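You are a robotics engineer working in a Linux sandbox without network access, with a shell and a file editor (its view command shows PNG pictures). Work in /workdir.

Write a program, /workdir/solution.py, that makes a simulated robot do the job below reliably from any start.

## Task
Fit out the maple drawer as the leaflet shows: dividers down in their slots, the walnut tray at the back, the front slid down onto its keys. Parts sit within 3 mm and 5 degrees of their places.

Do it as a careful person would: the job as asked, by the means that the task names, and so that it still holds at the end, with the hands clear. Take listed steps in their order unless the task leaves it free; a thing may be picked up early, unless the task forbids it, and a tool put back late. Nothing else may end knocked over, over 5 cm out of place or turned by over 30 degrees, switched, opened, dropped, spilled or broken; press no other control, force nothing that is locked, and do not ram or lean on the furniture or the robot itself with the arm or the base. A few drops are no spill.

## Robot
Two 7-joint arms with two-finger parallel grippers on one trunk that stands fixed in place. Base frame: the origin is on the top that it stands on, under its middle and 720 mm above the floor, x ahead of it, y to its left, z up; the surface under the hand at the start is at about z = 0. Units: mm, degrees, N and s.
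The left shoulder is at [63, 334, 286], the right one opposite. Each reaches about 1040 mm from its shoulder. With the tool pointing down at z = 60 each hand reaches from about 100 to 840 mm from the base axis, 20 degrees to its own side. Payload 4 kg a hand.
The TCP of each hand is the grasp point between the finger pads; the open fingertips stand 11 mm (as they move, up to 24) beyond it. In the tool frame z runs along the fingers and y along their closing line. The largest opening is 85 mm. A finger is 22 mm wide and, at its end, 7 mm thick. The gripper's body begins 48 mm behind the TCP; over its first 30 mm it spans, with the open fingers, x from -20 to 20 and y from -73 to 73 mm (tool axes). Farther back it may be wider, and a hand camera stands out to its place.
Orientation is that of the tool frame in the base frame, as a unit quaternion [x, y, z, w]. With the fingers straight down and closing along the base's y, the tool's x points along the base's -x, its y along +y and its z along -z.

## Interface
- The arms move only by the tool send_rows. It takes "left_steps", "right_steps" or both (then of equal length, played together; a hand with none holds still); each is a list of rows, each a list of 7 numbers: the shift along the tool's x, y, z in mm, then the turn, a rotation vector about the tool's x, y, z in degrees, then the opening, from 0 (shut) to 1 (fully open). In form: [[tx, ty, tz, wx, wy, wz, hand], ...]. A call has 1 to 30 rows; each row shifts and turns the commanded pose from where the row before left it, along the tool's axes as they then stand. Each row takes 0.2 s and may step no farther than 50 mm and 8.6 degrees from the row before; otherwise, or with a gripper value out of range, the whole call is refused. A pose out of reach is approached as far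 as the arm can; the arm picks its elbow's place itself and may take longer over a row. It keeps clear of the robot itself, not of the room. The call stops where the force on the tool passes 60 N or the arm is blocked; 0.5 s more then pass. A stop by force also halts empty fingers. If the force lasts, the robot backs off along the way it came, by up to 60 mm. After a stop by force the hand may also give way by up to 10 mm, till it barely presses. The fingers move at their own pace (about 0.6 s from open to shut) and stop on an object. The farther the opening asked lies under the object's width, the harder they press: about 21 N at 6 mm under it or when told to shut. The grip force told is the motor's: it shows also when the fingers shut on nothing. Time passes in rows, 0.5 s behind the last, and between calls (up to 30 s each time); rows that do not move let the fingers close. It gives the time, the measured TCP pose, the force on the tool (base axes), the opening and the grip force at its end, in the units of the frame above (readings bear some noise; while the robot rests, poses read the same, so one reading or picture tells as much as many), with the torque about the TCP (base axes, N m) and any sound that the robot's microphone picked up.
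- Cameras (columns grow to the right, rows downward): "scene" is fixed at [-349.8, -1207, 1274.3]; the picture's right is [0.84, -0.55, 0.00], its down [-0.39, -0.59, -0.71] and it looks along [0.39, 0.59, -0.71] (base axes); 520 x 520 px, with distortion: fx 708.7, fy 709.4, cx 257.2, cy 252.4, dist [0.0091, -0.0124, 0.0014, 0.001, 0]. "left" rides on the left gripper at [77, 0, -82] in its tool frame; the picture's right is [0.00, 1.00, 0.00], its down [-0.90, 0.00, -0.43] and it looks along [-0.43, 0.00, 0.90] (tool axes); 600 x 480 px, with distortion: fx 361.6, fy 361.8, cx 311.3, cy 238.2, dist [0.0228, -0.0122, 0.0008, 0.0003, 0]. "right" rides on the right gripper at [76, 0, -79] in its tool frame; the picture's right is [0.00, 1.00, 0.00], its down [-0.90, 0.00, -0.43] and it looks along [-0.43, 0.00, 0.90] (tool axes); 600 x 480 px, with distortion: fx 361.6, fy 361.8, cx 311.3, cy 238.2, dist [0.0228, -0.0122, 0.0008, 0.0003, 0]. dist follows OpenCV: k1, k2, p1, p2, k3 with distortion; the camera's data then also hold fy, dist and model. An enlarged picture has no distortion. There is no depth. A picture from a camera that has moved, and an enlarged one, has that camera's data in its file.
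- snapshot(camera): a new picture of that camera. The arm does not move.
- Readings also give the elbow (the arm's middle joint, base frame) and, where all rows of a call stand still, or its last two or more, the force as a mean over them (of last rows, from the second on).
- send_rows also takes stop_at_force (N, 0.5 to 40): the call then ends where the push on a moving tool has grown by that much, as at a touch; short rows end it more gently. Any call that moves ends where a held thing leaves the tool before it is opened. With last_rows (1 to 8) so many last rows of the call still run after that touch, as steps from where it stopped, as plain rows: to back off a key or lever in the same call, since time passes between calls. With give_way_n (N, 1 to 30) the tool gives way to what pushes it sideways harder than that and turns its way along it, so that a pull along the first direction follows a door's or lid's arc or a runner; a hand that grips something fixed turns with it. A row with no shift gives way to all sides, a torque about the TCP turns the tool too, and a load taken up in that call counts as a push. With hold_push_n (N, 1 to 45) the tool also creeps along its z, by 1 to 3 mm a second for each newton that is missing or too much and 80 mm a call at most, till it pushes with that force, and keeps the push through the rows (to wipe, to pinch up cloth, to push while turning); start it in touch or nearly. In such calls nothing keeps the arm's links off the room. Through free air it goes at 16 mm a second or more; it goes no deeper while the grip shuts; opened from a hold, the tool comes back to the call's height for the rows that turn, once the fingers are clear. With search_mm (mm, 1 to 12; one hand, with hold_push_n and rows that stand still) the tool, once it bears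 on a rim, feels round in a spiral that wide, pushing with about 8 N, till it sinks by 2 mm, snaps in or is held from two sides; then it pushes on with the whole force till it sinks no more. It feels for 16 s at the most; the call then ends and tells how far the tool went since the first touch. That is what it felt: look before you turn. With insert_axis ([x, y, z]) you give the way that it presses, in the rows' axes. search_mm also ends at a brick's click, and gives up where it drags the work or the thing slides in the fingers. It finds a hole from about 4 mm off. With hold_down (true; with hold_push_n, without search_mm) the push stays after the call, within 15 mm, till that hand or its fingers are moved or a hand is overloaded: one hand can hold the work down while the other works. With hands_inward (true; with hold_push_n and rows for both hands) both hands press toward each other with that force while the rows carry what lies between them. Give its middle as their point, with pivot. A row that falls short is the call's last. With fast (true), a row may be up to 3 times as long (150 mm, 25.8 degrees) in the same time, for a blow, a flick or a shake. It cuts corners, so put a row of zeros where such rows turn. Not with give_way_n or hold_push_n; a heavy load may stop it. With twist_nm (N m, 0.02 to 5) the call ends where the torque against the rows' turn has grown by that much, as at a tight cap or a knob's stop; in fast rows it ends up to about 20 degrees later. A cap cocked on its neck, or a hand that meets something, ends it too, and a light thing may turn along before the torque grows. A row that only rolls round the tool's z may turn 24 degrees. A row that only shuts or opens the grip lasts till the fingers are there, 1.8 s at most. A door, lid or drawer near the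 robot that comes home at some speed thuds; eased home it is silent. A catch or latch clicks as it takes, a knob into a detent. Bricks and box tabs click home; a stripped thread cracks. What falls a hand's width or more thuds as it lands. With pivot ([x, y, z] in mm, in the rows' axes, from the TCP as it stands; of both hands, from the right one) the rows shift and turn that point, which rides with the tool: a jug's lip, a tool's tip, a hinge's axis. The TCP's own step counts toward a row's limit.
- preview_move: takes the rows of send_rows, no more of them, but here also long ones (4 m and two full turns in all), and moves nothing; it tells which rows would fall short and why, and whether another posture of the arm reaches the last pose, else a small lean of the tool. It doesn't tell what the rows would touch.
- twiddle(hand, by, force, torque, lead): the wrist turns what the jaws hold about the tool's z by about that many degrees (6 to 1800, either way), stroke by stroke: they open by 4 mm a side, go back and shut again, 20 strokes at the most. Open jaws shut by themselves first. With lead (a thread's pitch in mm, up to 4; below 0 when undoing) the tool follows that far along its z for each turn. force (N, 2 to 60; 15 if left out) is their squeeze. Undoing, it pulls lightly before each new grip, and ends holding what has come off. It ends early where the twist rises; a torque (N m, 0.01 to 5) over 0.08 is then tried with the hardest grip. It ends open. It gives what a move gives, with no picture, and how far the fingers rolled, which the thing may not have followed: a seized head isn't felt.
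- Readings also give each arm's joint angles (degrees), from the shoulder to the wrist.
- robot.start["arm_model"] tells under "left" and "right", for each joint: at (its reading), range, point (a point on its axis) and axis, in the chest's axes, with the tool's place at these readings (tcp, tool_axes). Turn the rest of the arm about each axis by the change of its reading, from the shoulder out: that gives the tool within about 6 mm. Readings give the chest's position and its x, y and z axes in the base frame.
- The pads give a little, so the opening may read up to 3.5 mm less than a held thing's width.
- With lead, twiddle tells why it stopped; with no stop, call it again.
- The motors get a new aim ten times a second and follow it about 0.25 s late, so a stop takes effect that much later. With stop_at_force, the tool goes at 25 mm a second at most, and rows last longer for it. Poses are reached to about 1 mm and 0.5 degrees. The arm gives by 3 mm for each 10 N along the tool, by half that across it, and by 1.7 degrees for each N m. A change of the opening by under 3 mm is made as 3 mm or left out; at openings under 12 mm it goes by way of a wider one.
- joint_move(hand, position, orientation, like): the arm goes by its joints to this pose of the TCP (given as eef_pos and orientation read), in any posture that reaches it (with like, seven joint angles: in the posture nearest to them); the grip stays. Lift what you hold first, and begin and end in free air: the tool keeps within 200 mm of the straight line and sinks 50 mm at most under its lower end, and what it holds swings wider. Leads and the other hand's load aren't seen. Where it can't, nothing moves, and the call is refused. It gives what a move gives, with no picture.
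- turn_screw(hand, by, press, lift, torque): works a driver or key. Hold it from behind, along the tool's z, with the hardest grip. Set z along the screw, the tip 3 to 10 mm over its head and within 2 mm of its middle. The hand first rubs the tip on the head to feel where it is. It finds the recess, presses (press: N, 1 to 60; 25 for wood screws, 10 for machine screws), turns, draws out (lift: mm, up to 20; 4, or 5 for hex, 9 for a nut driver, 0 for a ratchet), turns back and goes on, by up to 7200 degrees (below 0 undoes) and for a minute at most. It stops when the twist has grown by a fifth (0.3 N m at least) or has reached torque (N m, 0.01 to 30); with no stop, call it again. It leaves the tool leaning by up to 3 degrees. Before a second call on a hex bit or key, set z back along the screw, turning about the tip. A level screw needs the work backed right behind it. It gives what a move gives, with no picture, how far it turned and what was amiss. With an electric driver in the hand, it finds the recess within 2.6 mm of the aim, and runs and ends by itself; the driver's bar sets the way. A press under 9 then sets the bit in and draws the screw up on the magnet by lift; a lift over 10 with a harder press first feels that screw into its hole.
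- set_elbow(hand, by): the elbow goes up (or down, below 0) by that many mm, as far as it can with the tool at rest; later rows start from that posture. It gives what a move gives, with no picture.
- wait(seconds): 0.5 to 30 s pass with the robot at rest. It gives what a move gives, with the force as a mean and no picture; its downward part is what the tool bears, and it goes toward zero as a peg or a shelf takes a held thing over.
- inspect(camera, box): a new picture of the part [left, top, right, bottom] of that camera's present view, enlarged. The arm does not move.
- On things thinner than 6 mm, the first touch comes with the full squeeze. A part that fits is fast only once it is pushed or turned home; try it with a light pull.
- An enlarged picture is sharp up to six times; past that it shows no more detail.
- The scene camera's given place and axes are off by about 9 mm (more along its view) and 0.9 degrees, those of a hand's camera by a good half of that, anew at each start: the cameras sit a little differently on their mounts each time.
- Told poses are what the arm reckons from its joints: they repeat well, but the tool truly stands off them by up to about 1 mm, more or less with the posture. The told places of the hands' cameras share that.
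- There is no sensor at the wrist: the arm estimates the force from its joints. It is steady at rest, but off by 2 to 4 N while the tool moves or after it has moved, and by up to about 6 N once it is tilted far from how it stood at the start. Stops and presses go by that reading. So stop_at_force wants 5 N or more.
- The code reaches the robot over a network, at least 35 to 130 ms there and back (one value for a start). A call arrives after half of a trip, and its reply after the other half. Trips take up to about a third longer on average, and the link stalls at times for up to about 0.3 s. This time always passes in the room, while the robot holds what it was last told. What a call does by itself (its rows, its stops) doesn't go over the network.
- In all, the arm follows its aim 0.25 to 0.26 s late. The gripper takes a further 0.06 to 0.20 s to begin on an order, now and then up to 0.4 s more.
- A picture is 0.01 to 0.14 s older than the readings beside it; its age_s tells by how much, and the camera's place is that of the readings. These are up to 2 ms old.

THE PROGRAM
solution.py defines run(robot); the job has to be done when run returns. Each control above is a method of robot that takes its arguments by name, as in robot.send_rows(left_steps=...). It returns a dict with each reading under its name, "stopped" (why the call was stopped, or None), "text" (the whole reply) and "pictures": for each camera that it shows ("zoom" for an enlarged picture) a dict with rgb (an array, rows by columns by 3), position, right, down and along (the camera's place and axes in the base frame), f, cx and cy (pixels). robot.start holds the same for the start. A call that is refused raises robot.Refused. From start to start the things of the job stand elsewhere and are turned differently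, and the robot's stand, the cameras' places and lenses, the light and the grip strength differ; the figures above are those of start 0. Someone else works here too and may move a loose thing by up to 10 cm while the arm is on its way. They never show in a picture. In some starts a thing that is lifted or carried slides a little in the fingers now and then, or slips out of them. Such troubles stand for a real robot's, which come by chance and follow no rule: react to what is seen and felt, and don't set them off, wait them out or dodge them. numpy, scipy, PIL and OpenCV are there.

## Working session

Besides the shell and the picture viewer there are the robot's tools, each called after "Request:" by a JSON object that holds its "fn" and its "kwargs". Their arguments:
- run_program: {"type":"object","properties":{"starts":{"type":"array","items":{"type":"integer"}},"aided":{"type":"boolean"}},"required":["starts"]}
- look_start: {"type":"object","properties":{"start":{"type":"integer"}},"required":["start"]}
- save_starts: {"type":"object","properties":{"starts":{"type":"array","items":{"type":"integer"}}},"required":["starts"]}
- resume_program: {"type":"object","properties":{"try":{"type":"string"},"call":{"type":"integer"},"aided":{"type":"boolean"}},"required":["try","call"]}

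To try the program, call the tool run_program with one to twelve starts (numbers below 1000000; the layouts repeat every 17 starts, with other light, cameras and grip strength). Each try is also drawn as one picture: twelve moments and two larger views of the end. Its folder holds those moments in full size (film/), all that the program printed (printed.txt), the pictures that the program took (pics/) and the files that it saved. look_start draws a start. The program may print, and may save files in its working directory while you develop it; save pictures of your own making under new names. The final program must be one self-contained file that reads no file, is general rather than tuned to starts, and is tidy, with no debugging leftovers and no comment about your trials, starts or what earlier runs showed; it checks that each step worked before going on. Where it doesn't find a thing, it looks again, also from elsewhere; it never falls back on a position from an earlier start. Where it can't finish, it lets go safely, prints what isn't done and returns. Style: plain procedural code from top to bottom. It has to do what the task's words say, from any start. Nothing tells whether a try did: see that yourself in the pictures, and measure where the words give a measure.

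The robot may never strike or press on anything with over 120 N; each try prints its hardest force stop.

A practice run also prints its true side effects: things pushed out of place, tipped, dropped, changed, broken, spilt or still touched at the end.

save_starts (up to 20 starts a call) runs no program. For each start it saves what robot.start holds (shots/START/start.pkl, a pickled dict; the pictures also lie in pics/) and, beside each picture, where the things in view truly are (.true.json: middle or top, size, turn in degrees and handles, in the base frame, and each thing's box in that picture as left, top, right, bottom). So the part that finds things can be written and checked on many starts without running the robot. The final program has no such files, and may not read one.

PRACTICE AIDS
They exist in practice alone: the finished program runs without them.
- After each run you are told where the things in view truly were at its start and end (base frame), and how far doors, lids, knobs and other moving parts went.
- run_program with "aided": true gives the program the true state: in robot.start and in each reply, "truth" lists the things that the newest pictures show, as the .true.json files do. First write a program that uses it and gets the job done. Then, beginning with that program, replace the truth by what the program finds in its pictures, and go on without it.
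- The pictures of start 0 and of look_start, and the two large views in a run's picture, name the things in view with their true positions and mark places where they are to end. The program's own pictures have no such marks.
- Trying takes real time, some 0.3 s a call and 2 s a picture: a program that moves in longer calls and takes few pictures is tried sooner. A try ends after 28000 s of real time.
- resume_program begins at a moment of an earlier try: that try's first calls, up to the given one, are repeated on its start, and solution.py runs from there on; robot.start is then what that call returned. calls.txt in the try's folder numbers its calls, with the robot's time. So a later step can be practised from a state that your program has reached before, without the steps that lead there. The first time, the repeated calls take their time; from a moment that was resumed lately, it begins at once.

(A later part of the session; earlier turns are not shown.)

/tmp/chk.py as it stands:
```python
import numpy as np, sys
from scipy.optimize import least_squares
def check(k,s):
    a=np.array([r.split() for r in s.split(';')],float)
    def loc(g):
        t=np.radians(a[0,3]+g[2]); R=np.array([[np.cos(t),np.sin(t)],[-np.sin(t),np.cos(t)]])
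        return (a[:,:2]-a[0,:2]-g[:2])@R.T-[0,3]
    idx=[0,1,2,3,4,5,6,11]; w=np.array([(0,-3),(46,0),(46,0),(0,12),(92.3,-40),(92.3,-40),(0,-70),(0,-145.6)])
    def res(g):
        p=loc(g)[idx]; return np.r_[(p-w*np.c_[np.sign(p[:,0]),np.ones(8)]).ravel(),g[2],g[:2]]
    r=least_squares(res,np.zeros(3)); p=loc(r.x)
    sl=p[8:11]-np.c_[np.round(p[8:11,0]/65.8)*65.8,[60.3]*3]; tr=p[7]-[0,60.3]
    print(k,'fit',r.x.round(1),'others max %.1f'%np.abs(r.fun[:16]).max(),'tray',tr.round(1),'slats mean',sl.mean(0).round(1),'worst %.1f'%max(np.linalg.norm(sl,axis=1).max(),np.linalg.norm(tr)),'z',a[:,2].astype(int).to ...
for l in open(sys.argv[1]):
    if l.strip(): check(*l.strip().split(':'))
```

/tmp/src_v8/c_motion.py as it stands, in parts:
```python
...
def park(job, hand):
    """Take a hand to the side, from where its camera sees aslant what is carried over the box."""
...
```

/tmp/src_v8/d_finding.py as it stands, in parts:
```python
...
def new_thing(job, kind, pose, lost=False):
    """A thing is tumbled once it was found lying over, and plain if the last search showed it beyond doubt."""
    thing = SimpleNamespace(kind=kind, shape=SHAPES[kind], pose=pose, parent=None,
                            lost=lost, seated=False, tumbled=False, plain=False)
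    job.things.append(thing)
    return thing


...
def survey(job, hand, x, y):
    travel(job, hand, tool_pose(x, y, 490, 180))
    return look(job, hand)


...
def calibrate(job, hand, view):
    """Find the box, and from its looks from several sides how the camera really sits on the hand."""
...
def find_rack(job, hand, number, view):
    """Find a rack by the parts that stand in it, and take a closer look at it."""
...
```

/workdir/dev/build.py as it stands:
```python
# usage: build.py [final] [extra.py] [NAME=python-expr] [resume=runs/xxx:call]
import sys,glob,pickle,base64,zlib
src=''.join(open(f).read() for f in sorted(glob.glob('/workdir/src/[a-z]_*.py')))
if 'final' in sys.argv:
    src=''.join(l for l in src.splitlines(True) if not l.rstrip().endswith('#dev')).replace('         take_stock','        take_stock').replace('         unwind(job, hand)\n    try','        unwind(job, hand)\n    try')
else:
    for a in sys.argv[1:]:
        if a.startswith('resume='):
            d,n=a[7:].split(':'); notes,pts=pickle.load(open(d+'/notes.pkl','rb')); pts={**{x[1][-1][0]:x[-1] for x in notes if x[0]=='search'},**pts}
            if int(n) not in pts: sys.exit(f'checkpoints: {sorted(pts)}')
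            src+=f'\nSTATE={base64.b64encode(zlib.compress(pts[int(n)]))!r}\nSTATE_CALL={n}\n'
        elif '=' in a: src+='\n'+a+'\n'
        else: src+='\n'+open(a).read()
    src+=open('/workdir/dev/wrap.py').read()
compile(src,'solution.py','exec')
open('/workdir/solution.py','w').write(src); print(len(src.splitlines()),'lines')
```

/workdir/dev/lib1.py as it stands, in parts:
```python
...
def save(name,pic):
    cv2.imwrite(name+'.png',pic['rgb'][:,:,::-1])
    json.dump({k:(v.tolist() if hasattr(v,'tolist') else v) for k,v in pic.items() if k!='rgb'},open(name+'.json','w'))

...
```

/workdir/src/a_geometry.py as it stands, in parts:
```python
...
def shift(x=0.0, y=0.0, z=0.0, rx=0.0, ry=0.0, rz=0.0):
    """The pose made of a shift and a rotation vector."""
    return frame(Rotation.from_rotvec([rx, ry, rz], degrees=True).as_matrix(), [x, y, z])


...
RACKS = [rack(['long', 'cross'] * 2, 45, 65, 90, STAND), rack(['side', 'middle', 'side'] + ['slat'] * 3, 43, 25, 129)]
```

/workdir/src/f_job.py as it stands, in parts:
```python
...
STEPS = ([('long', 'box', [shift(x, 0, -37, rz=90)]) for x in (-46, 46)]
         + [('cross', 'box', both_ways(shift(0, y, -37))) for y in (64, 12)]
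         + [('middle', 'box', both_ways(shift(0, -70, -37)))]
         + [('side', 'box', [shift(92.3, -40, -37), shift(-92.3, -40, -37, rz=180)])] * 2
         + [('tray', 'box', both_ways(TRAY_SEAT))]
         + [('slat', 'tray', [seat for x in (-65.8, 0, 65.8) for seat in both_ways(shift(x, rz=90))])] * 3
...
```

Request:
{"fn": "run_program", "kwargs": {"starts": [419,420,421,422,423,424,425,427,429,430,432,434]}}

```text
start 419: the program ran to its end; ended at 963 s after 404 calls; force stops 0; side effects: none; picture: runs/036_start419/film.png
truly, at the start (base frame, mm): maple drawer box middle [323.0, -108.0, 43.0], turned -177.0 degrees; long divider middle [355.0, 50.0, 26.0], turned 0.0 degrees; long divider middle [355.0, 140.0, 26.0], turned 0.0 degrees; cross divider middle [355.0, 95.0, 26.0], turned 0.0 degrees; cross divider middle [355.0, 185.0, 26.0], turned 0.0 degrees; side divider middle [240.0, -515.0, 26.0], turned -90.0 degrees; side divider middle [326.0, -515.0, 26.0], turned -90.0 degrees; middle divider middle [283.0, -515.0, 26.0], turned -90.0 degrees; walnut top tray middle [274.0, -332.0, 17.0], turned -4.0 degrees; walnut slat middle [369.0, -515.0, 20.0], turned -90.0 degrees; walnut slat middle [412.0, -515.0, 20.0], turned -90.0 degrees; walnut slat middle [455.0, -515.0, 20.0], turned -90.0 degrees; sage drawer front middle [285.0, 337.0, 53.0], turned 176.0 degrees; drawer leaflet middle [638.0, -99.0, 133.0], turned -94.0 degrees
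truly, at the end (base frame, mm): maple drawer box middle [325.0, -124.0, 43.0], turned -177.0 degrees; long divider middle [371.0, -124.0, 28.0], turned -87.0 degrees; long divider middle [279.0, -129.0, 28.0], turned -87.0 degrees; cross divider middle [326.0, -139.0, 28.0], turned -177.0 degrees; side divider middle [416.0, -82.0, 28.0], turned 3.0 degrees; side divider middle [230.0, -92.0, 28.0], turned -177.0 degrees; middle divider middle [322.0, -57.0, 28.0], turned -177.0 degrees; walnut top tray middle [330.0, -187.0, 65.0], turned -177.0 degrees; walnut slat middle [264.0, -190.0, 67.0], turned -87.0 degrees; walnut slat middle [329.0, -187.0, 67.0], turned -87.0 degrees; walnut slat middle [396.0, -184.0, 67.0], turned -87.0 degrees; sage drawer front middle [318.0, 19.0, 53.0], turned -177.0 degrees

start 420: the program ran to its end; ended at 938 s after 411 calls; force stops 0; side effects: none; picture: runs/036_start420/film.png
truly, at the start (base frame, mm): maple drawer box middle [376.0, 12.0, 43.0], turned -91.0 degrees; long divider middle [355.0, 200.0, 26.0], turned 0.0 degrees; long divider middle [355.0, 290.0, 26.0], turned 0.0 degrees; cross divider middle [355.0, 245.0, 26.0], turned 0.0 degrees; cross divider middle [355.0, 335.0, 26.0], turned 0.0 degrees; side divider middle [240.0, -365.0, 26.0], turned -90.0 degrees; side divider middle [326.0, -365.0, 26.0], turned -90.0 degrees; middle divider middle [283.0, -365.0, 26.0], turned -90.0 degrees; walnut top tray middle [355.0, -217.0, 17.0], turned -3.0 degrees; walnut slat middle [369.0, -365.0, 20.0], turned -90.0 degrees; walnut slat middle [412.0, -365.0, 20.0], turned -90.0 degrees; walnut slat middle [455.0, -365.0, 20.0], turned -90.0 degrees; sage drawer front middle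 [387.0, 472.0, 53.0], turned 153.0 degrees; drawer leaflet middle [646.0, 81.0, 133.0], turned -88.0 degrees
truly, at the end (base frame, mm): maple drawer box middle [372.0, 4.0, 43.0], turned -91.0 degrees; long divider middle [376.0, 50.0, 28.0], turned -1.0 degrees; long divider middle [374.0, -42.0, 28.0], turned -1.0 degrees; cross divider middle [387.0, 3.0, 28.0], turned -91.0 degrees; side divider middle [333.0, -88.0, 28.0], turned -91.0 degrees; side divider middle [336.0, 96.0, 28.0], turned 90.0 degrees; middle divider middle [305.0, 4.0, 28.0], turned -91.0 degrees; walnut top tray middle [434.0, 3.0, 65.0], turned -91.0 degrees; walnut slat middle [433.0, -63.0, 67.0], turned 179.0 degrees; walnut slat middle [435.0, 3.0, 67.0], turned 179.0 degrees; walnut slat middle [436.0, 69.0, 67.0], turned 179.0 degrees; sage drawer front middle [229.0, 5.0, 53.0], turned -91.0 degrees

start 421: the program ran to its end; ended at 951 s after 401 calls; force stops 0; side effects: none; picture: runs/036_start421/film.png
truly, at the start (base frame, mm): maple drawer box middle [386.0, -47.0, 43.0], turned -170.0 degrees; long divider middle [355.0, 150.0, 26.0], turned 0.0 degrees; long divider middle [355.0, 240.0, 26.0], turned 0.0 degrees; cross divider middle [355.0, 195.0, 26.0], turned 0.0 degrees; cross divider middle [355.0, 285.0, 26.0], turned 0.0 degrees; side divider middle [240.0, -415.0, 26.0], turned -90.0 degrees; side divider middle [326.0, -415.0, 26.0], turned -90.0 degrees; middle divider middle [283.0, -415.0, 26.0], turned -90.0 degrees; walnut top tray middle [325.0, -294.0, 17.0], turned -1.0 degrees; walnut slat middle [369.0, -415.0, 20.0], turned -90.0 degrees; walnut slat middle [412.0, -415.0, 20.0], turned -90.0 degrees; walnut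 slat middle [455.0, -415.0, 20.0], turned -90.0 degrees; sage drawer front middle [548.0, 423.0, 53.0], turned 152.0 degrees; drawer leaflet middle [674.0, -50.0, 133.0], turned -90.0 degrees
truly, at the end (base frame, mm): maple drawer box middle [330.0, -56.0, 43.0], turned -170.0 degrees; long divider middle [376.0, -51.0, 28.0], turned -80.0 degrees; long divider middle [285.0, -66.0, 28.0], turned -80.0 degrees; cross divider middle [332.0, -70.0, 28.0], turned -170.0 degrees; side divider middle [415.0, -3.0, 28.0], turned 10.0 degrees; side divider middle [232.0, -35.0, 28.0], turned -171.0 degrees; middle divider middle [318.0, 10.0, 28.0], turned 10.0 degrees; walnut top tray middle [342.0, -117.0, 65.0], turned 10.0 degrees; walnut slat middle [276.0, -128.0, 67.0], turned -80.0 degrees; walnut slat middle [342.0, -116.0, 67.0], turned -80.0 degrees; walnut slat middle [407.0, -106.0, 67.0], turned -80.0 degrees; sage drawer front middle [305.0, 85.0, 53.0], turned -170.0 degrees

start 422: the program ran to its end; ended at 1021 s after 437 calls; force stops 0; side effects: none; picture: runs/036_start422/film.png
truly, at the start (base frame, mm): maple drawer box middle [230.0, 36.0, 43.0], turned -171.0 degrees; long divider middle [355.0, 250.0, 26.0], turned 0.0 degrees; long divider middle [355.0, 340.0, 26.0], turned 0.0 degrees; cross divider middle [355.0, 295.0, 26.0], turned 0.0 degrees; cross divider middle [355.0, 385.0, 26.0], turned 0.0 degrees; side divider middle [240.0, -315.0, 26.0], turned -90.0 degrees; side divider middle [326.0, -315.0, 26.0], turned -90.0 degrees; middle divider middle [283.0, -315.0, 26.0], turned -90.0 degrees; walnut top tray middle [355.0, -185.0, 17.0], turned 0.0 degrees; walnut slat middle [369.0, -315.0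, 20.0], turned -90.0 degrees; walnut slat middle [412.0, -315.0, 20.0], turned -90.0 degrees; walnut slat middle [455.0, -315.0, 20.0], turned -90.0 degrees; sage drawer front middle [383.0, 552.0, 56.0], turned -122.0 degrees; drawer leaflet middle [637.0, 33.0, 133.0], turned -96.0 degrees
truly, at the end (base frame, mm): maple drawer box middle [232.0, 35.0, 43.0], turned -171.0 degrees; long divider middle [278.0, 40.0, 28.0], turned -81.0 degrees; long divider middle [187.0, 25.0, 28.0], turned -81.0 degrees; cross divider middle [234.0, 21.0, 28.0], turned 9.0 degrees; side divider middle [317.0, 86.0, 28.0], turned 9.0 degrees; side divider middle [135.0, 57.0, 28.0], turned -171.0 degrees; middle divider middle [221.0, 102.0, 28.0], turned 9.0 degrees; walnut top tray middle [243.0, -27.0, 65.0], turned 9.0 degrees; walnut slat middle [178.0, -37.0, 67.0], turned -81.0 degrees; walnut slat middle [243.0, -26.0, 67.0], turned -81.0 degrees; walnut slat middle [309.0, -16.0, 67.0], turned -81.0 degrees; sage drawer front middle [209.0, 176.0, 53.0], turned -171.0 degrees

start 423: the program ran to its end; ended at 1050 s after 442 calls; force stops 0; side effects: none; picture: runs/036_start423/film.png
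truly, at the start (base frame, mm): maple drawer box middle [408.0, -10.0, 43.0], turned -93.0 degrees; long divider middle [355.0, 200.0, 26.0], turned 0.0 degrees; long divider middle [355.0, 290.0, 26.0], turned 0.0 degrees; cross divider middle [355.0, 245.0, 26.0], turned 0.0 degrees; cross divider middle [355.0, 335.0, 26.0], turned 0.0 degrees; side divider middle [240.0, -365.0, 26.0], turned -90.0 degrees; side divider middle [326.0, -365.0, 26.0], turned -90.0 degrees; middle divider middle [283.0, -365.0, 26.0], turned -90.0 degrees; walnut top tray middle [379.0, -236.0, 17.0], turned 2.0 degrees; walnut slat middle [369.0, -365.0, 20.0], turned -90.0 degrees; walnut slat middle [412.0, -365.0, 20.0], turned -90.0 degrees; walnut slat middle [455.0, -365.0, 20.0], turned -90.0 degrees; sage drawer front middle [422.0, 505.0, 53.0], turned 161.0 degrees; drawer leaflet middle [677.0, -10.0, 133.0], turned -90.0 degrees
truly, at the end (base frame, mm): maple drawer box middle [409.0, -9.0, 43.0], turned -93.0 degrees; long divider middle [414.0, 36.0, 28.0], turned -3.0 degrees; long divider middle [410.0, -56.0, 28.0], turned -3.0 degrees; cross divider middle [424.0, -10.0, 28.0], turned -93.0 degrees; side divider middle [368.0, -100.0, 28.0], turned -93.0 degrees; side divider middle [376.0, 84.0, 28.0], turned 88.0 degrees; middle divider middle [342.0, -6.0, 28.0], turned -93.0 degrees; walnut top tray middle [472.0, -13.0, 65.0], turned -93.0 degrees; walnut slat middle [469.0, -79.0, 67.0], turned 177.0 degrees; walnut slat middle [473.0, -13.0, 67.0], turned 177.0 degrees; walnut slat middle [476.0, 53.0, 67.0], turned 177.0 degrees; sage drawer front middle [267.0, -3.0, 53.0], turned -93.0 degrees

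start 424: the program ran to its end; ended at 967 s after 403 calls; force stops 0; side effects: none; picture: runs/036_start424/film.png
truly, at the start (base frame, mm): maple drawer box middle [365.0, -31.0, 43.0], turned -95.0 degrees; long divider middle [355.0, 150.0, 26.0], turned 0.0 degrees; long divider middle [355.0, 240.0, 26.0], turned 0.0 degrees; cross divider middle [355.0, 195.0, 26.0], turned 0.0 degrees; cross divider middle [355.0, 285.0, 26.0], turned 0.0 degrees; side divider middle [240.0, -415.0, 26.0], turned -90.0 degrees; side divider middle [326.0, -415.0, 26.0], turned -90.0 degrees; middle divider middle [283.0, -415.0, 26.0], turned -90.0 degrees; walnut top tray middle [316.0, -288.0, 17.0], turned -4.0 degrees; walnut slat middle [369.0, -415.0, 20.0], turned -90.0 degrees; walnut slat middle [412.0, -415.0, 20.0], turned -90.0 degrees; walnut slat middle [455.0, -415.0, 20.0], turned -90.0 degrees; sage drawer front middle [355.0, 364.0, 59.0], turned -180.0 degrees; drawer leaflet middle [652.0, -51.0, 133.0], turned -85.0 degrees
truly, at the end (base frame, mm): maple drawer box middle [364.0, -47.0, 43.0], turned -95.0 degrees; long divider middle [371.0, -1.0, 28.0], turned -5.0 degrees; long divider middle [363.0, -93.0, 28.0], turned -5.0 degrees; cross divider middle [379.0, -48.0, 28.0], turned -95.0 degrees; side divider middle [335.0, 49.0, 28.0], turned 86.0 degrees; side divider middle [319.0, -136.0, 28.0], turned -95.0 degrees; middle divider middle [298.0, -41.0, 28.0], turned 85.0 degrees; walnut top tray middle [426.0, -52.0, 65.0], turned -96.0 degrees; walnut slat middle [421.0, -117.0, 67.0], turned 174.0 degrees; walnut slat middle [426.0, -51.0, 67.0], turned 174.0 degrees; walnut slat middle [433.0, 14.0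, 67.0], turned 174.0 degrees; sage drawer front middle [222.0, -35.0, 53.0], turned -95.0 degrees

start 425: the program ran to its end; ended at 2071 s after 720 calls; force stops 0; side effects: none; picture: runs/036_start425/film.png
truly, at the start (base frame, mm): maple drawer box middle [384.0, -163.0, 43.0], turned 172.0 degrees; long divider middle [355.0, 50.0, 26.0], turned 0.0 degrees; long divider middle [355.0, 140.0, 26.0], turned 0.0 degrees; cross divider middle [355.0, 95.0, 26.0], turned 0.0 degrees; cross divider middle [355.0, 185.0, 26.0], turned 0.0 degrees; side divider middle [240.0, -515.0, 26.0], turned -90.0 degrees; side divider middle [326.0, -515.0, 26.0], turned -90.0 degrees; middle divider middle [283.0, -515.0, 26.0], turned -90.0 degrees; walnut top tray middle [303.0, -389.0, 17.0], turned 4.0 degrees; walnut slat middle [369.0, -515.0, 20.0], turned -90.0 degrees; walnut slat middle [412.0, -515.0, 20.0], turned -90.0 degrees; walnut slat middle [455.0, -515.0, 20.0], turned -90.0 degrees; sage drawer front middle [355.0, 263.0, 59.0], turned 180.0 degrees; drawer leaflet middle [674.0, -150.0, 133.0], turned -90.0 degrees
truly, at the end (base frame, mm): maple drawer box middle [385.0, -163.0, 43.0], turned 172.0 degrees; long divider middle [429.0, -172.0, 28.0], turned -98.0 degrees; long divider middle [338.0, -160.0, 28.0], turned -98.0 degrees; cross divider middle [382.0, -178.0, 28.0], turned -8.0 degrees; side divider middle [481.0, -139.0, 28.0], turned -8.0 degrees; side divider middle [298.0, -114.0, 28.0], turned 172.0 degrees; middle divider middle [394.0, -97.0, 28.0], turned 172.0 degrees; walnut top tray middle [376.0, -226.0, 65.0], turned 172.0 degrees; walnut slat middle [311.0, -216.0, 67.0], turned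 -98.0 degrees; walnut slat middle [376.0, -226.0, 67.0], turned -98.0 degrees; walnut slat middle [442.0, -235.0, 67.0], turned -98.0 degrees; sage drawer front middle [405.0, -23.0, 54.0], turned 172.0 degrees

start 427: the program ran to its end; ended at 933 s after 404 calls; force stops 0; side effects: none; picture: runs/036_start427/film.png
truly, at the start (base frame, mm): maple drawer box middle [348.0, -35.0, 43.0], turned -95.0 degrees; long divider middle [355.0, 150.0, 26.0], turned 0.0 degrees; long divider middle [355.0, 240.0, 26.0], turned 0.0 degrees; cross divider middle [355.0, 195.0, 26.0], turned 0.0 degrees; cross divider middle [355.0, 285.0, 26.0], turned 0.0 degrees; side divider middle [240.0, -415.0, 26.0], turned -90.0 degrees; side divider middle [326.0, -415.0, 26.0], turned -90.0 degrees; middle divider middle [283.0, -415.0, 26.0], turned -90.0 degrees; walnut top tray middle [320.0, -279.0, 17.0], turned 0.0 degrees; walnut slat middle [369.0, -415.0, 20.0], turned -90.0 degrees; walnut slat middle [412.0, -415.0, 20.0], turned -90.0 degrees; walnut slat middle [455.0, -415.0, 20.0], turned -90.0 degrees; sage drawer front middle [421.0, 451.0, 53.0], turned 1.0 degrees; drawer leaflet middle [641.0, -26.0, 133.0], turned -99.0 degrees
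truly, at the end (base frame, mm): maple drawer box middle [341.0, -49.0, 43.0], turned -95.0 degrees; long divider middle [348.0, -4.0, 28.0], turned -5.0 degrees; long divider middle [339.0, -95.0, 28.0], turned -5.0 degrees; cross divider middle [355.0, -51.0, 28.0], turned -95.0 degrees; side divider middle [312.0, 46.0, 28.0], turned 86.0 degrees; side divider middle [296.0, -139.0, 28.0], turned -94.0 degrees; middle divider middle [274.0, -44.0, 28.0], turned 85.0 degrees; walnut top tray middle [404.0, -55.0, 65.0], turned -95.0 degrees; walnut slat middle [398.0, -121.0, 67.0], turned 175.0 degrees; walnut slat middle [404.0, -55.0, 67.0], turned 175.0 degrees; walnut slat middle [410.0, 11.0, 67.0], turned 175.0 degrees; sage drawer front middle [198.0, -38.0, 53.0], turned -95.0 degrees

start 429: the program ran to its end; ended at 1128 s after 479 calls; force stops 0; side effects: none; picture: runs/036_start429/film.png
truly, at the start (base frame, mm): maple drawer box middle [384.0, -44.0, 43.0], turned 2.0 degrees; long divider middle [355.0, 150.0, 26.0], turned 0.0 degrees; long divider middle [355.0, 240.0, 26.0], turned 0.0 degrees; cross divider middle [355.0, 195.0, 26.0], turned 0.0 degrees; cross divider middle [355.0, 285.0, 26.0], turned 0.0 degrees; side divider middle [240.0, -415.0, 26.0], turned -90.0 degrees; side divider middle [326.0, -415.0, 26.0], turned -90.0 degrees; middle divider middle [283.0, -415.0, 26.0], turned -90.0 degrees; walnut top tray middle [329.0, -248.0, 17.0], turned 0.0 degrees; walnut slat middle [369.0, -415.0, 20.0], turned -90.0 degrees; walnut slat middle [412.0, -415.0, 20.0], turned -90.0 degrees; walnut slat middle [455.0, -415.0, 20.0], turned -90.0 degrees; sage drawer front middle [362.0, 460.0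, 53.0], turned 11.0 degrees; drawer leaflet middle [665.0, -7.0, 133.0], turned -88.0 degrees
truly, at the end (base frame, mm): maple drawer box middle [383.0, -44.0, 43.0], turned 2.0 degrees; long divider middle [337.0, -43.0, 28.0], turned 92.0 degrees; long divider middle [429.0, -39.0, 28.0], turned 92.0 degrees; cross divider middle [383.0, -29.0, 28.0], turned -178.0 degrees; side divider middle [477.0, -77.0, 28.0], turned 2.0 degrees; side divider middle [291.0, -85.0, 28.0], turned -178.0 degrees; middle divider middle [385.0, -111.0, 28.0], turned 2.0 degrees; walnut top tray middle [382.0, 19.0, 65.0], turned 2.0 degrees; walnut slat middle [315.0, 17.0, 67.0], turned -88.0 degrees; walnut slat middle [381.0, 19.0, 67.0], turned -88.0 degrees; walnut slat middle [447.0, 21.0, 67.0], turned -88.0 degrees; sage drawer front middle [387.0, -186.0, 53.0], turned 2.0 degrees

start 430: the program ran to its end; ended at 943 s after 405 calls; force stops 0; side effects: none; picture: runs/036_start430/film.png
truly, at the start (base frame, mm): maple drawer box middle [270.0, -52.0, 43.0], turned 180.0 degrees; long divider middle [355.0, 150.0, 26.0], turned 0.0 degrees; long divider middle [355.0, 240.0, 26.0], turned 0.0 degrees; cross divider middle [355.0, 195.0, 26.0], turned 0.0 degrees; cross divider middle [355.0, 285.0, 26.0], turned 0.0 degrees; side divider middle [240.0, -415.0, 26.0], turned -90.0 degrees; side divider middle [326.0, -415.0, 26.0], turned -90.0 degrees; middle divider middle [283.0, -415.0, 26.0], turned -90.0 degrees; walnut top tray middle [353.0, -285.0, 17.0], turned -2.0 degrees; walnut slat middle [369.0, -415.0, 20.0], turned -90.0 degrees; walnut slat middle [412.0, -415.0, 20.0], turned -90.0 degrees; walnut slat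 middle [455.0, -415.0, 20.0], turned -90.0 degrees; sage drawer front middle [355.0, 364.0, 59.0], turned -180.0 degrees; drawer leaflet middle [636.0, -102.0, 133.0], turned -94.0 degrees
truly, at the end (base frame, mm): maple drawer box middle [271.0, -52.0, 43.0], turned 180.0 degrees; long divider middle [318.0, -55.0, 28.0], turned -90.0 degrees; long divider middle [226.0, -55.0, 28.0], turned -90.0 degrees; cross divider middle [271.0, -68.0, 28.0], turned 180.0 degrees; side divider middle [364.0, -15.0, 28.0], turned 0.0 degrees; side divider middle [179.0, -15.0, 28.0], turned 180.0 degrees; middle divider middle [272.0, 15.0, 28.0], turned 0.0 degrees; walnut top tray middle [272.0, -116.0, 65.0], turned 180.0 degrees; walnut slat middle [206.0, -116.0, 67.0], turned -90.0 degrees; walnut slat middle [272.0, -116.0, 67.0], turned -90.0 degrees; walnut slat middle [338.0, -116.0, 67.0], turned -90.0 degrees; sage drawer front middle [272.0, 90.0, 53.0], turned 180.0 degrees

start 432: the program ran to its end; ended at 930 s after 398 calls; force stops 0; side effects: none; picture: runs/036_start432/film.png
truly, at the start (base frame, mm): maple drawer box middle [371.0, -31.0, 43.0], turned -165.0 degrees; long divider middle [355.0, 150.0, 26.0], turned 0.0 degrees; long divider middle [355.0, 240.0, 26.0], turned 0.0 degrees; cross divider middle [355.0, 195.0, 26.0], turned 0.0 degrees; cross divider middle [355.0, 285.0, 26.0], turned 0.0 degrees; side divider middle [240.0, -415.0, 26.0], turned -90.0 degrees; side divider middle [326.0, -415.0, 26.0], turned -90.0 degrees; middle divider middle [283.0, -415.0, 26.0], turned -90.0 degrees; walnut top tray middle [276.0, -288.0, 17.0], turned -4.0 degrees; walnut slat middle [369.0, -415.0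, 20.0], turned -90.0 degrees; walnut slat middle [412.0, -415.0, 20.0], turned -90.0 degrees; walnut slat middle [455.0, -415.0, 20.0], turned -90.0 degrees; sage drawer front middle [355.0, 363.0, 59.0], turned 180.0 degrees; drawer leaflet middle [674.0, -50.0, 133.0], turned -90.0 degrees
truly, at the end (base frame, mm): maple drawer box middle [371.0, -41.0, 43.0], turned -165.0 degrees; long divider middle [416.0, -32.0, 28.0], turned -75.0 degrees; long divider middle [327.0, -56.0, 28.0], turned -75.0 degrees; cross divider middle [375.0, -55.0, 28.0], turned -165.0 degrees; side divider middle [451.0, 19.0, 28.0], turned 15.0 degrees; side divider middle [272.0, -29.0, 28.0], turned -165.0 degrees; middle divider middle [354.0, 24.0, 28.0], turned 15.0 degrees; walnut top tray middle [387.0, -103.0, 65.0], turned -165.0 degrees; walnut slat middle [323.0, -120.0, 67.0], turned -75.0 degrees; walnut slat middle [387.0, -103.0, 67.0], turned -75.0 degrees; walnut slat middle [450.0, -86.0, 67.0], turned -75.0 degrees; sage drawer front middle [335.0, 97.0, 53.0], turned -165.0 degrees

start 434: the program ran to its end; ended at 940 s after 408 calls; force stops 0; side effects: none; picture: runs/036_start434/film.png
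truly, at the start (base frame, mm): maple drawer box middle [328.0, 47.0, 43.0], turned 0.0 degrees; long divider middle [355.0, 200.0, 26.0], turned 0.0 degrees; long divider middle [355.0, 290.0, 26.0], turned 0.0 degrees; cross divider middle [355.0, 245.0, 26.0], turned 0.0 degrees; cross divider middle [355.0, 335.0, 26.0], turned 0.0 degrees; side divider middle [240.0, -365.0, 26.0], turned -90.0 degrees; side divider middle [326.0, -365.0, 26.0], turned -90.0 degrees; middle divider middle [283.0, -365.0, 26.0], turned -90.0 degrees; walnut top tray middle [300.0, -193.0, 17.0], turned -7.0 degrees; walnut slat middle [369.0, -365.0, 20.0], turned -90.0 degrees; walnut slat middle [412.0, -365.0, 20.0], turned -90.0 degrees; walnut slat middle [455.0, -365.0, 20.0], turned -90.0 degrees; sage drawer front middle [355.0, 414.0, 59.0], turned -180.0 degrees; drawer leaflet middle [657.0, 121.0, 133.0], turned -89.0 degrees
truly, at the end (base frame, mm): maple drawer box middle [328.0, 25.0, 43.0], turned 0.0 degrees; long divider middle [282.0, 28.0, 28.0], turned 90.0 degrees; long divider middle [374.0, 29.0, 28.0], turned 90.0 degrees; cross divider middle [327.0, 40.0, 28.0], turned 0.0 degrees; side divider middle [420.0, -11.0, 28.0], turned 1.0 degrees; side divider middle [235.0, -13.0, 28.0], turned -180.0 degrees; middle divider middle [328.0, -42.0, 28.0], turned 0.0 degrees; walnut top tray middle [328.0, 89.0, 65.0], turned 0.0 degrees; walnut slat middle [262.0, 89.0, 67.0], turned -89.0 degrees; walnut slat middle [328.0, 90.0, 67.0], turned -90.0 degrees; walnut slat middle [394.0, 90.0, 67.0], turned -90.0 degrees; sage drawer front middle [328.0, -117.0, 53.0], turned 0.0 degrees
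```

```bash
cd /workdir; md5sum solution.py dev/final_v9.py; echo "printed:"; cat runs/036_*/printed.txt; cat > /tmp/r36.txt <<'E'
419:325 -124 43 -177;371 -124 28 -87;279 -129 28 -87;326 -139 28 -177;416 -82 28 3;230 -92 28 -177;322 -57 28 -177;330 -187 65 -177;264 -190 67 -87;329 -187 67 -87;396 -184 67 -87;318 19 53 -177
420:372 4 43 -91;376 50 28 -1;374 -42 28 -1;387 3 28 -91;333 -88 28 -91;336 96 28 90;305 4 28 -91;434 3 65 -91;433 -63 67 179;435 3 67 179;436 69 67 179;229 5 53 -91
421:330 -56 43 -170;376 -51 28 -80;285 -66 28 -80;332 -70 28 -170;415 -3 28 10;232 -35 28 -171;318 10 28 10;342 -117 65 10;276 -128 67 -80;342 -116 67 -80;407 -106 67 -80;305 85 53 -170
422:232 35 43 -171;278 40 28 -81;187 25 28 -81;234 21 28 9;317 86 28 9;135 57 28 -171;221 102 28 9;243 -27 65 9;178 -37 67 -81;243 -26 67 -81;309 -16 67 -81;209 176 53 -171
423:409 -9 43 -93;414 36 28 -3;410 -56 28 -3;424 -10 28 -93;368 -100 28 -93;376 84 28 88;342 -6 28 -93;472 -13 65 -93;469 -79 67 177;473 -13 67 177;476 53 67 177;267 -3 53 -93
424:364 -47 43 -95;371 -1 28 -5;363 -93 28 -5;379 -48 28 -95;335 49 28 86;319 -136 28 -95;298 -41 28 85;426 -52 65 -96;421 -117 67 174;426 -51 67 174;433 14 67 174;222 -35 53 -95
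425:385 -163 43 172;429 -172 28 -98;338 -160 28 -98;382 -178 28 -8;481 -139 28 -8;298 -114 28 172;394 -97 28 172;376 -226 65 172;311 -216 67 -98;376 -226 67 -98;442 -235 67 -98;405 -23 54 172
427:341 -49 43 -95;348 -4 28 -5;339 -95 28 -5;355 -51 28 -95;312 46 28 86;296 -139 28 -94;274 -44 28 85;404 -55 65 -95;398 -121 67 175;404 -55 67 175;410 11 67 175;198 -38 53 -95
429:383 -44 43 2;337 -43 28 92;429 -39 28 92;383 -29 28 -178;477 -77 28 2;291 -85 28 -178;385 -111 28 2;382 19 65 2;315 17 67 -88;381 19 67 -88;447 21 67 -88;387 -186 53 2
430:271 -52 43 180;318 -55 28 -90;226 -55 28 -90;271 -68 28 180;364 -15 28 0;179 -15 28 180;272 15 28 0;272 -116 65 180;206 -116 67 -90;272 -116 67 -90;338 -116 67 -90;272 90 53 180
432:371 -41 43 -165;416 -32 28 -75;327 -56 28 -75;375 -55 28 -165;451 19 28 15;272 -29 28 -165;354 24 28 15;387 -103 65 -165;323 -120 67 -75;387 -103 67 -75;450 -86 67 -75;335 97 53 -165
434:328 25 43 0;282 28 28 90;374 29 28 90;327 40 28 0;420 -11 28 1;235 -13 28 -180;328 -42 28 0;328 89 65 0;262 89 67 -89;328 90 67 -90;394 90 67 -90;328 -117 53 0
E
sed -i 's/59\.8/60.3/g' /tmp/chk.py; python3 /tmp/chk.py /tmp/r36.txt; python3 dev/odd.py runs/036_*
```

```text
c4ae84e40b833b905ace516db6b2f5e4  solution.py
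c4ae84e40b833b905ace516db6b2f5e4  dev/final_v9.py
printed:
419 fit [ 0.1  0.2 -0.1] others max 1.0 tray [-1.7  0.1] slats mean [-1.4  0. ] worst 2.0 z True
420 fit [-0.2 -0.4  0.3] others max 0.6 tray [-0.2 -1.1] slats mean [-0.2 -0.5] worst 1.3 z True
421 fit [-0.2  0.4 -0.1] others max 0.7 tray [-1.4 -0.7] slats mean [-1.2 -1.1] worst 2.4 z True
422 fit [-0.1  0.3  0.2] others max 0.6 tray [-1.1 -0. ] slats mean [-1.5 -0.6] worst 2.2 z True
423 fit [ 0.  -0.4  0.4] others max 0.5 tray [ 0.7 -0.2] slats mean [0.7 0.4] worst 1.0 z True
424 fit [0.1 0.2 0.1] others max 0.7 tray [-0.1 -1.2] slats mean [-0.8 -0.5] worst 1.7 z True
425 fit [-0.5 -0.2 -0. ] others max 0.9 tray [-0.4  0. ] slats mean [-0.7 -0.3] worst 1.2 z False
427 fit [-0.4 -0.5  0.2] others max 0.8 tray [0.2 0.3] slats mean [0.2 0.3] worst 0.8 z True
429 fit [-0.1  0.   0. ] others max 1.0 tray [ 1.4 -0.4] slats mean [ 0.4 -0.3] worst 1.4 z True
430 fit [ 0.5 -0.2 -0.1] others max 0.8 tray [-0.6  0.5] slats mean [-0.6  0.5] worst 0.9 z True
432 fit [ 0.   0.1 -0.2] others max 0.5 tray [0.5 0.8] slats mean [0.8 0.8] worst 1.3 z True
434 fit [-0.4  0.2  0.3] others max 0.6 tray [0.8 0.5] slats mean [0.8 1.2] worst 1.7 z True
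036_start419 calls 404 watches 12 searches []
036_start420 calls 411 watches 12 searches []
036_start421 calls 401 watches 12 searches []
036_start422 calls 437 watches 12 searches [281, 289, 297, 306]
036_start423 calls 442 watches 12 searches [224]
036_start424 calls 403 watches 12 searches []
036_start425 calls 720 watches 12 searches [162, 181, 205, 219, 243, 257, 281, 305, 319, 343, 361, 375, 399, 423, 437]
036_start427 calls 404 watches 12 searches []
036_start429 calls 479 watches 12 searches [191, 333]
036_start430 calls 405 watches 12 searches []
036_start432 calls 398 watches 12 searches []
036_start434 calls 408 watches 12 searches [134]
```

View /workdir/runs/036_start425/film.png

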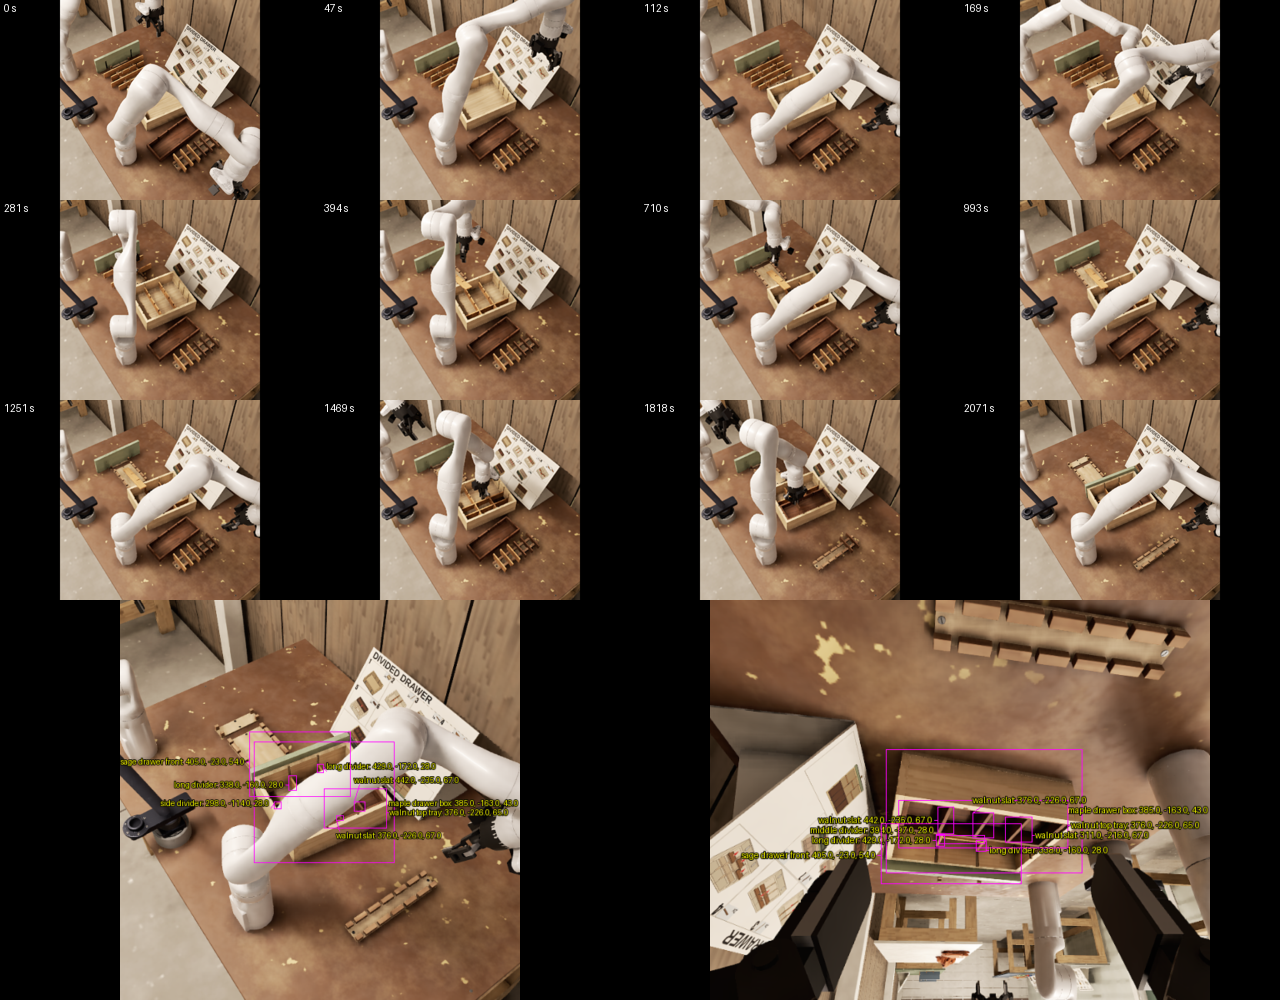

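```bash
cd /workdir; python3 - <<'E'
import glob,os
from PIL import Image, ImageDraw
d='runs/036_start425'
L=[l.split() for l in open(d+'/calls.txt')]; s=''.join({'send_rows':'r','snapshot':'S','inspect':'I','joint_move':'j'}.get(l[-1],'?') for l in L)
pics=sorted(f for f in glob.glob(d+'/pics/*.png') if not os.path.basename(f).startswith('000'))
shots=[k for k,c in enumerate(s) if c in 'SI']
print(s[140:490])
sel=[]
for k in [162, 181, 205, 219, 243, 257, 281, 305, 319, 343, 361, 375, 399, 423, 437]:
    j=shots.index(k); sel+=[pics[j-2]]
j=shots.index(162); sel+=[pics[j+1]]
j=shots.index(181); sel+=[pics[j+1]]
j=shots.index(219); sel+=[pics[j+1]]
j=shots.index(437); sel+=[pics[j+1],pics[j+2]]
W,H=320,256
im=Image.new('RGB',(W*5,H*4))
for k,f in enumerate(sel):
    t=Image.open(f).convert('RGB').resize((W,H)); ImageDraw.Draw(t).text((3,3),os.path.basename(f),fill=(255,255,0)); im.paste(t,(k%5*W,k//5*H))
im.save('/tmp/m425.png')
E
```

```text
SrrjrrrSrrrrrrrrSrSrSrSrSrrrrrrrrSrjrSrSrSrrjrrrSrrrrrrrrjrSrSrSrSrrrrrrrSrSrSrSrrjrrrSrrrrrrrrjrSrSrSrSrrrrrrrSrSrSrSrrjrrrSrrrrrrrrjrSrSrSrSrrjrrrSrrrrrrrrjrSrSrSrSrrrrrrrSrSrSrSrrjrrrSrrrrrrrrjrSrSrSrSrSrrrrrrrjrSrSrSrSrrrrrrrSrSrSrSrrjrrrSrrrrrrrrjrSrSrSrSrrjrrrSrrrrrrrrjrSrSrSrSrrrrrrrSrSrSrSrSrrrrrIrSrSrrrrrrjrrSrIrrjrIrrSrrrrrrrSrSrrjrrSrrrr
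```

View /tmp/m425.png

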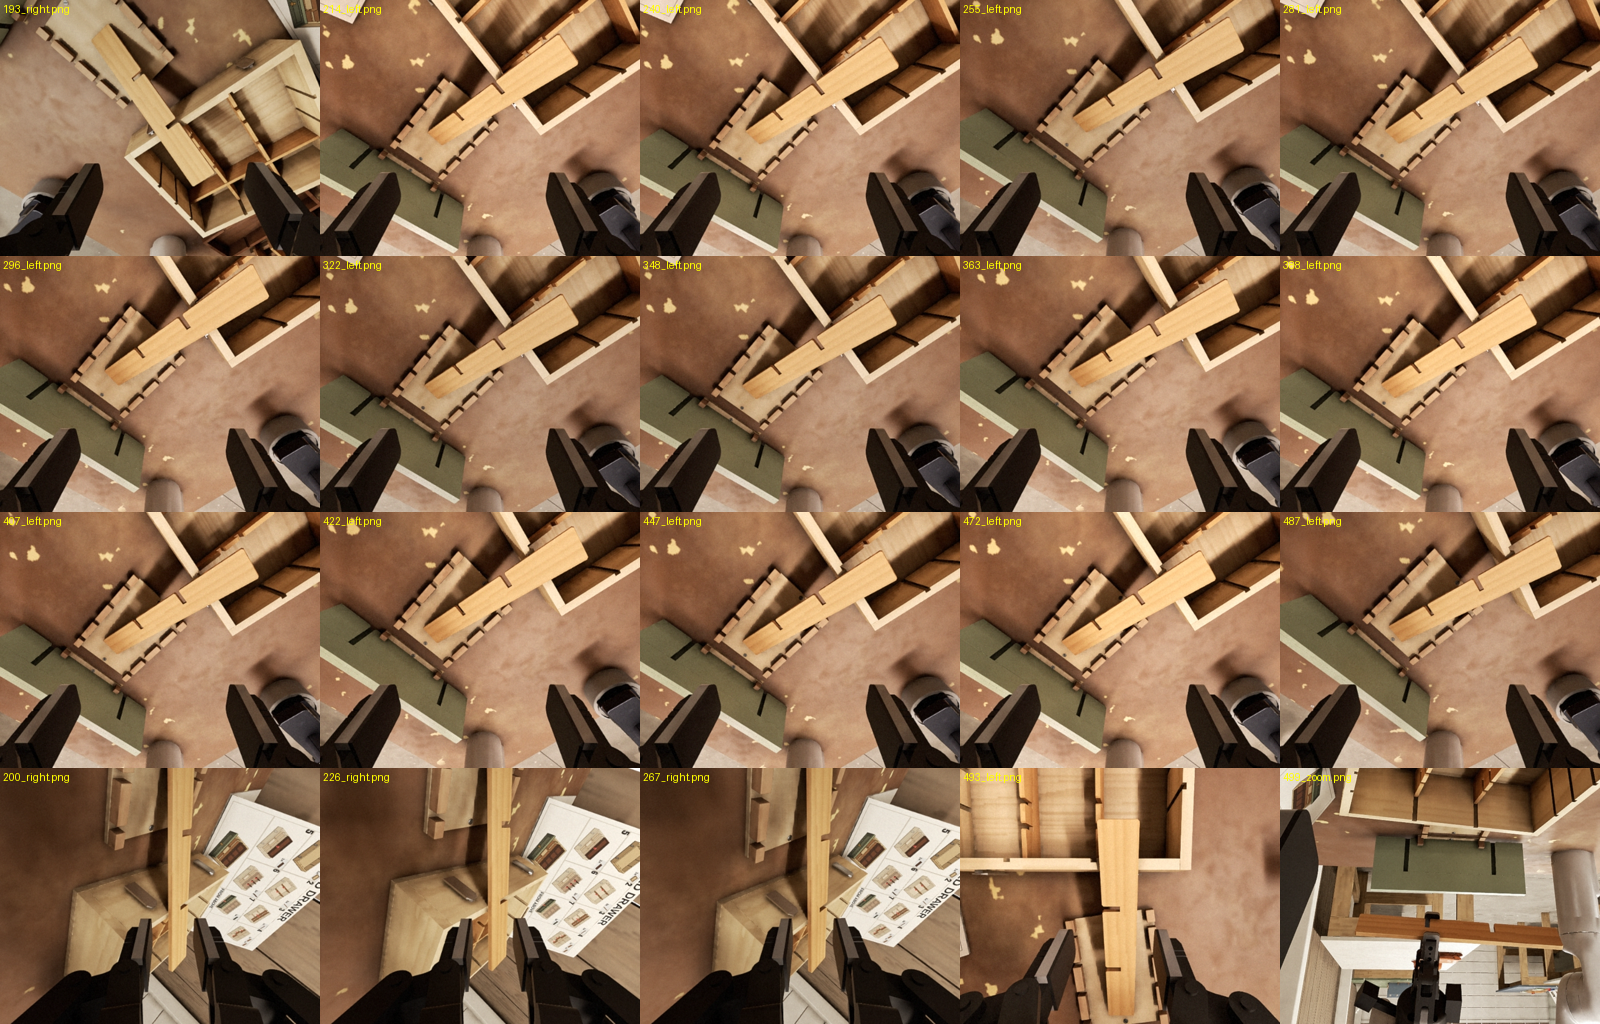

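```bash
cd /workdir; sed -n 144,200p runs/036_start425/calls.txt | sed 's/ s send_rows/r/; s/ s snapshot/S/; s/ s joint_move/j/' | tr '\n' ';'; echo
cat > dev/ramp.py <<'E'
# dev test: take up run 036 of start 425 after the second cross divider fell
def take_stock(job):
    for hand in job.hands[::-1]:
        hand.opening = 85
        park(job, hand.other)
        assert any(calibrate(job, hand, survey(job, hand, x, hand.side * y)) for x, y in ((480, 90), (480, 0), (400, 0), (520, -80), (400, 180)))
        if hand.side < 0:
            assert find_rack(job, hand, 1, survey(job, hand, 490, -420))
            new_thing(job, 'tray', shift(303, -389, 33, rz=4))
    job.racks.append((RACKS[0].blocks, shift(355, 117.5, 46)))
    for kind, _, seats in STEPS[:3]:
        t = new_thing(job, kind, seats[0]); t.parent, t.seated = job.box, True
    new_thing(job, 'cross', shift(340, -20, 160), lost=True)
    new_thing(job, 'front', shift(355, 252, 111, rz=180))
_fit = fit_part
def fit_part(job, thing, parent, seats):
    _fit(job, thing, parent, seats); raise SystemExit
E
python3 dev/build.py dev/ramp.py CAP=135
```

```text
144 362.4j;145 365.8r;146 372.4r;147 373.4r;148 373.5S;149 374.6r;150 378.0r;151 379.4r;152 381.1r;153 385.2r;154 386.4r;155 387.8r;156 394.0r;157 394.1S;158 398.6r;159 398.7S;160 401.5r;161 401.6S;162 406.1r;163 406.2S;164 427.6r;165 427.7S;166 428.8r;167 432.4r;168 433.8r;169 435.4r;170 436.8r;171 443.4r;172 444.6r;173 449.0r;174 449.1S;175 453.6r;176 457.1j;177 458.3r;178 458.4S;179 461.1r;180 461.2S;181 465.7r;182 465.8S;183 487.6r;184 489.9r;185 494.1j;186 495.2r;187 502.5r;188 503.3r;189 503.4S;190 504.6r;191 508.0r;192 509.4r;193 511.7r;194 512.9r;195 519.6r;196 520.6r;197 525.1r;198 528.1j;199 529.3r;200 529.3S;
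1759 lines
```

Request:
{"fn": "resume_program", "kwargs": {"try": "runs/036_start425", "call": 155, "aided": true}}

```text
start 425: the program ran to its end; ended at 814 s after 135 calls; force stops 0; side effects: none; picture: runs/037_start425/film.png
truly, at the start (base frame, mm): maple drawer box middle [384.0, -163.0, 43.0], turned 172.0 degrees; long divider middle [355.0, 50.0, 26.0], turned 0.0 degrees; long divider middle [355.0, 140.0, 26.0], turned 0.0 degrees; cross divider middle [355.0, 95.0, 26.0], turned 0.0 degrees; cross divider middle [355.0, 185.0, 26.0], turned 0.0 degrees; side divider middle [240.0, -515.0, 26.0], turned -90.0 degrees; side divider middle [326.0, -515.0, 26.0], turned -90.0 degrees; middle divider middle [283.0, -515.0, 26.0], turned -90.0 degrees; walnut top tray middle [303.0, -389.0, 17.0], turned 4.0 degrees; walnut slat middle [369.0, -515.0, 20.0], turned -90.0 degrees; walnut slat middle [412.0, -515.0, 20.0], turned -90.0 degrees; walnut slat middle [455.0, -515.0, 20.0], turned -90.0 degrees; sage drawer front middle [355.0, 263.0, 59.0], turned 180.0 degrees; drawer leaflet middle [674.0, -150.0, 133.0], turned -90.0 degrees
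truly, at the end (base frame, mm): maple drawer box middle [385.0, -163.0, 43.0], turned 172.0 degrees; long divider middle [430.0, -173.0, 28.0], turned -98.0 degrees; long divider middle [339.0, -160.0, 28.0], turned -98.0 degrees; cross divider middle [375.0, -229.0, 28.0], turned 172.0 degrees; cross divider middle [348.0, 14.0, 67.0], turned -98.0 degrees; side divider middle [240.0, -515.0, 26.0], turned -90.0 degrees; side divider middle [326.0, -515.0, 26.0], turned -90.0 degrees; middle divider middle [283.0, -515.0, 26.0], turned -90.0 degrees; walnut top tray middle [303.0, -389.0, 17.0], turned 4.0 degrees; walnut slat middle [369.0, -515.0, 20.0], turned -90.0 degrees; walnut slat middle [412.0, -515.0, 20.0], turned -90.0 degrees; walnut slat middle [455.0, -515.0, 20.0], turned -90.0 degrees; sage drawer front middle [355.0, 263.0, 59.0], turned 180.0 degrees; drawer leaflet middle [674.0, -150.0, 133.0], turned -90.0 degrees
```

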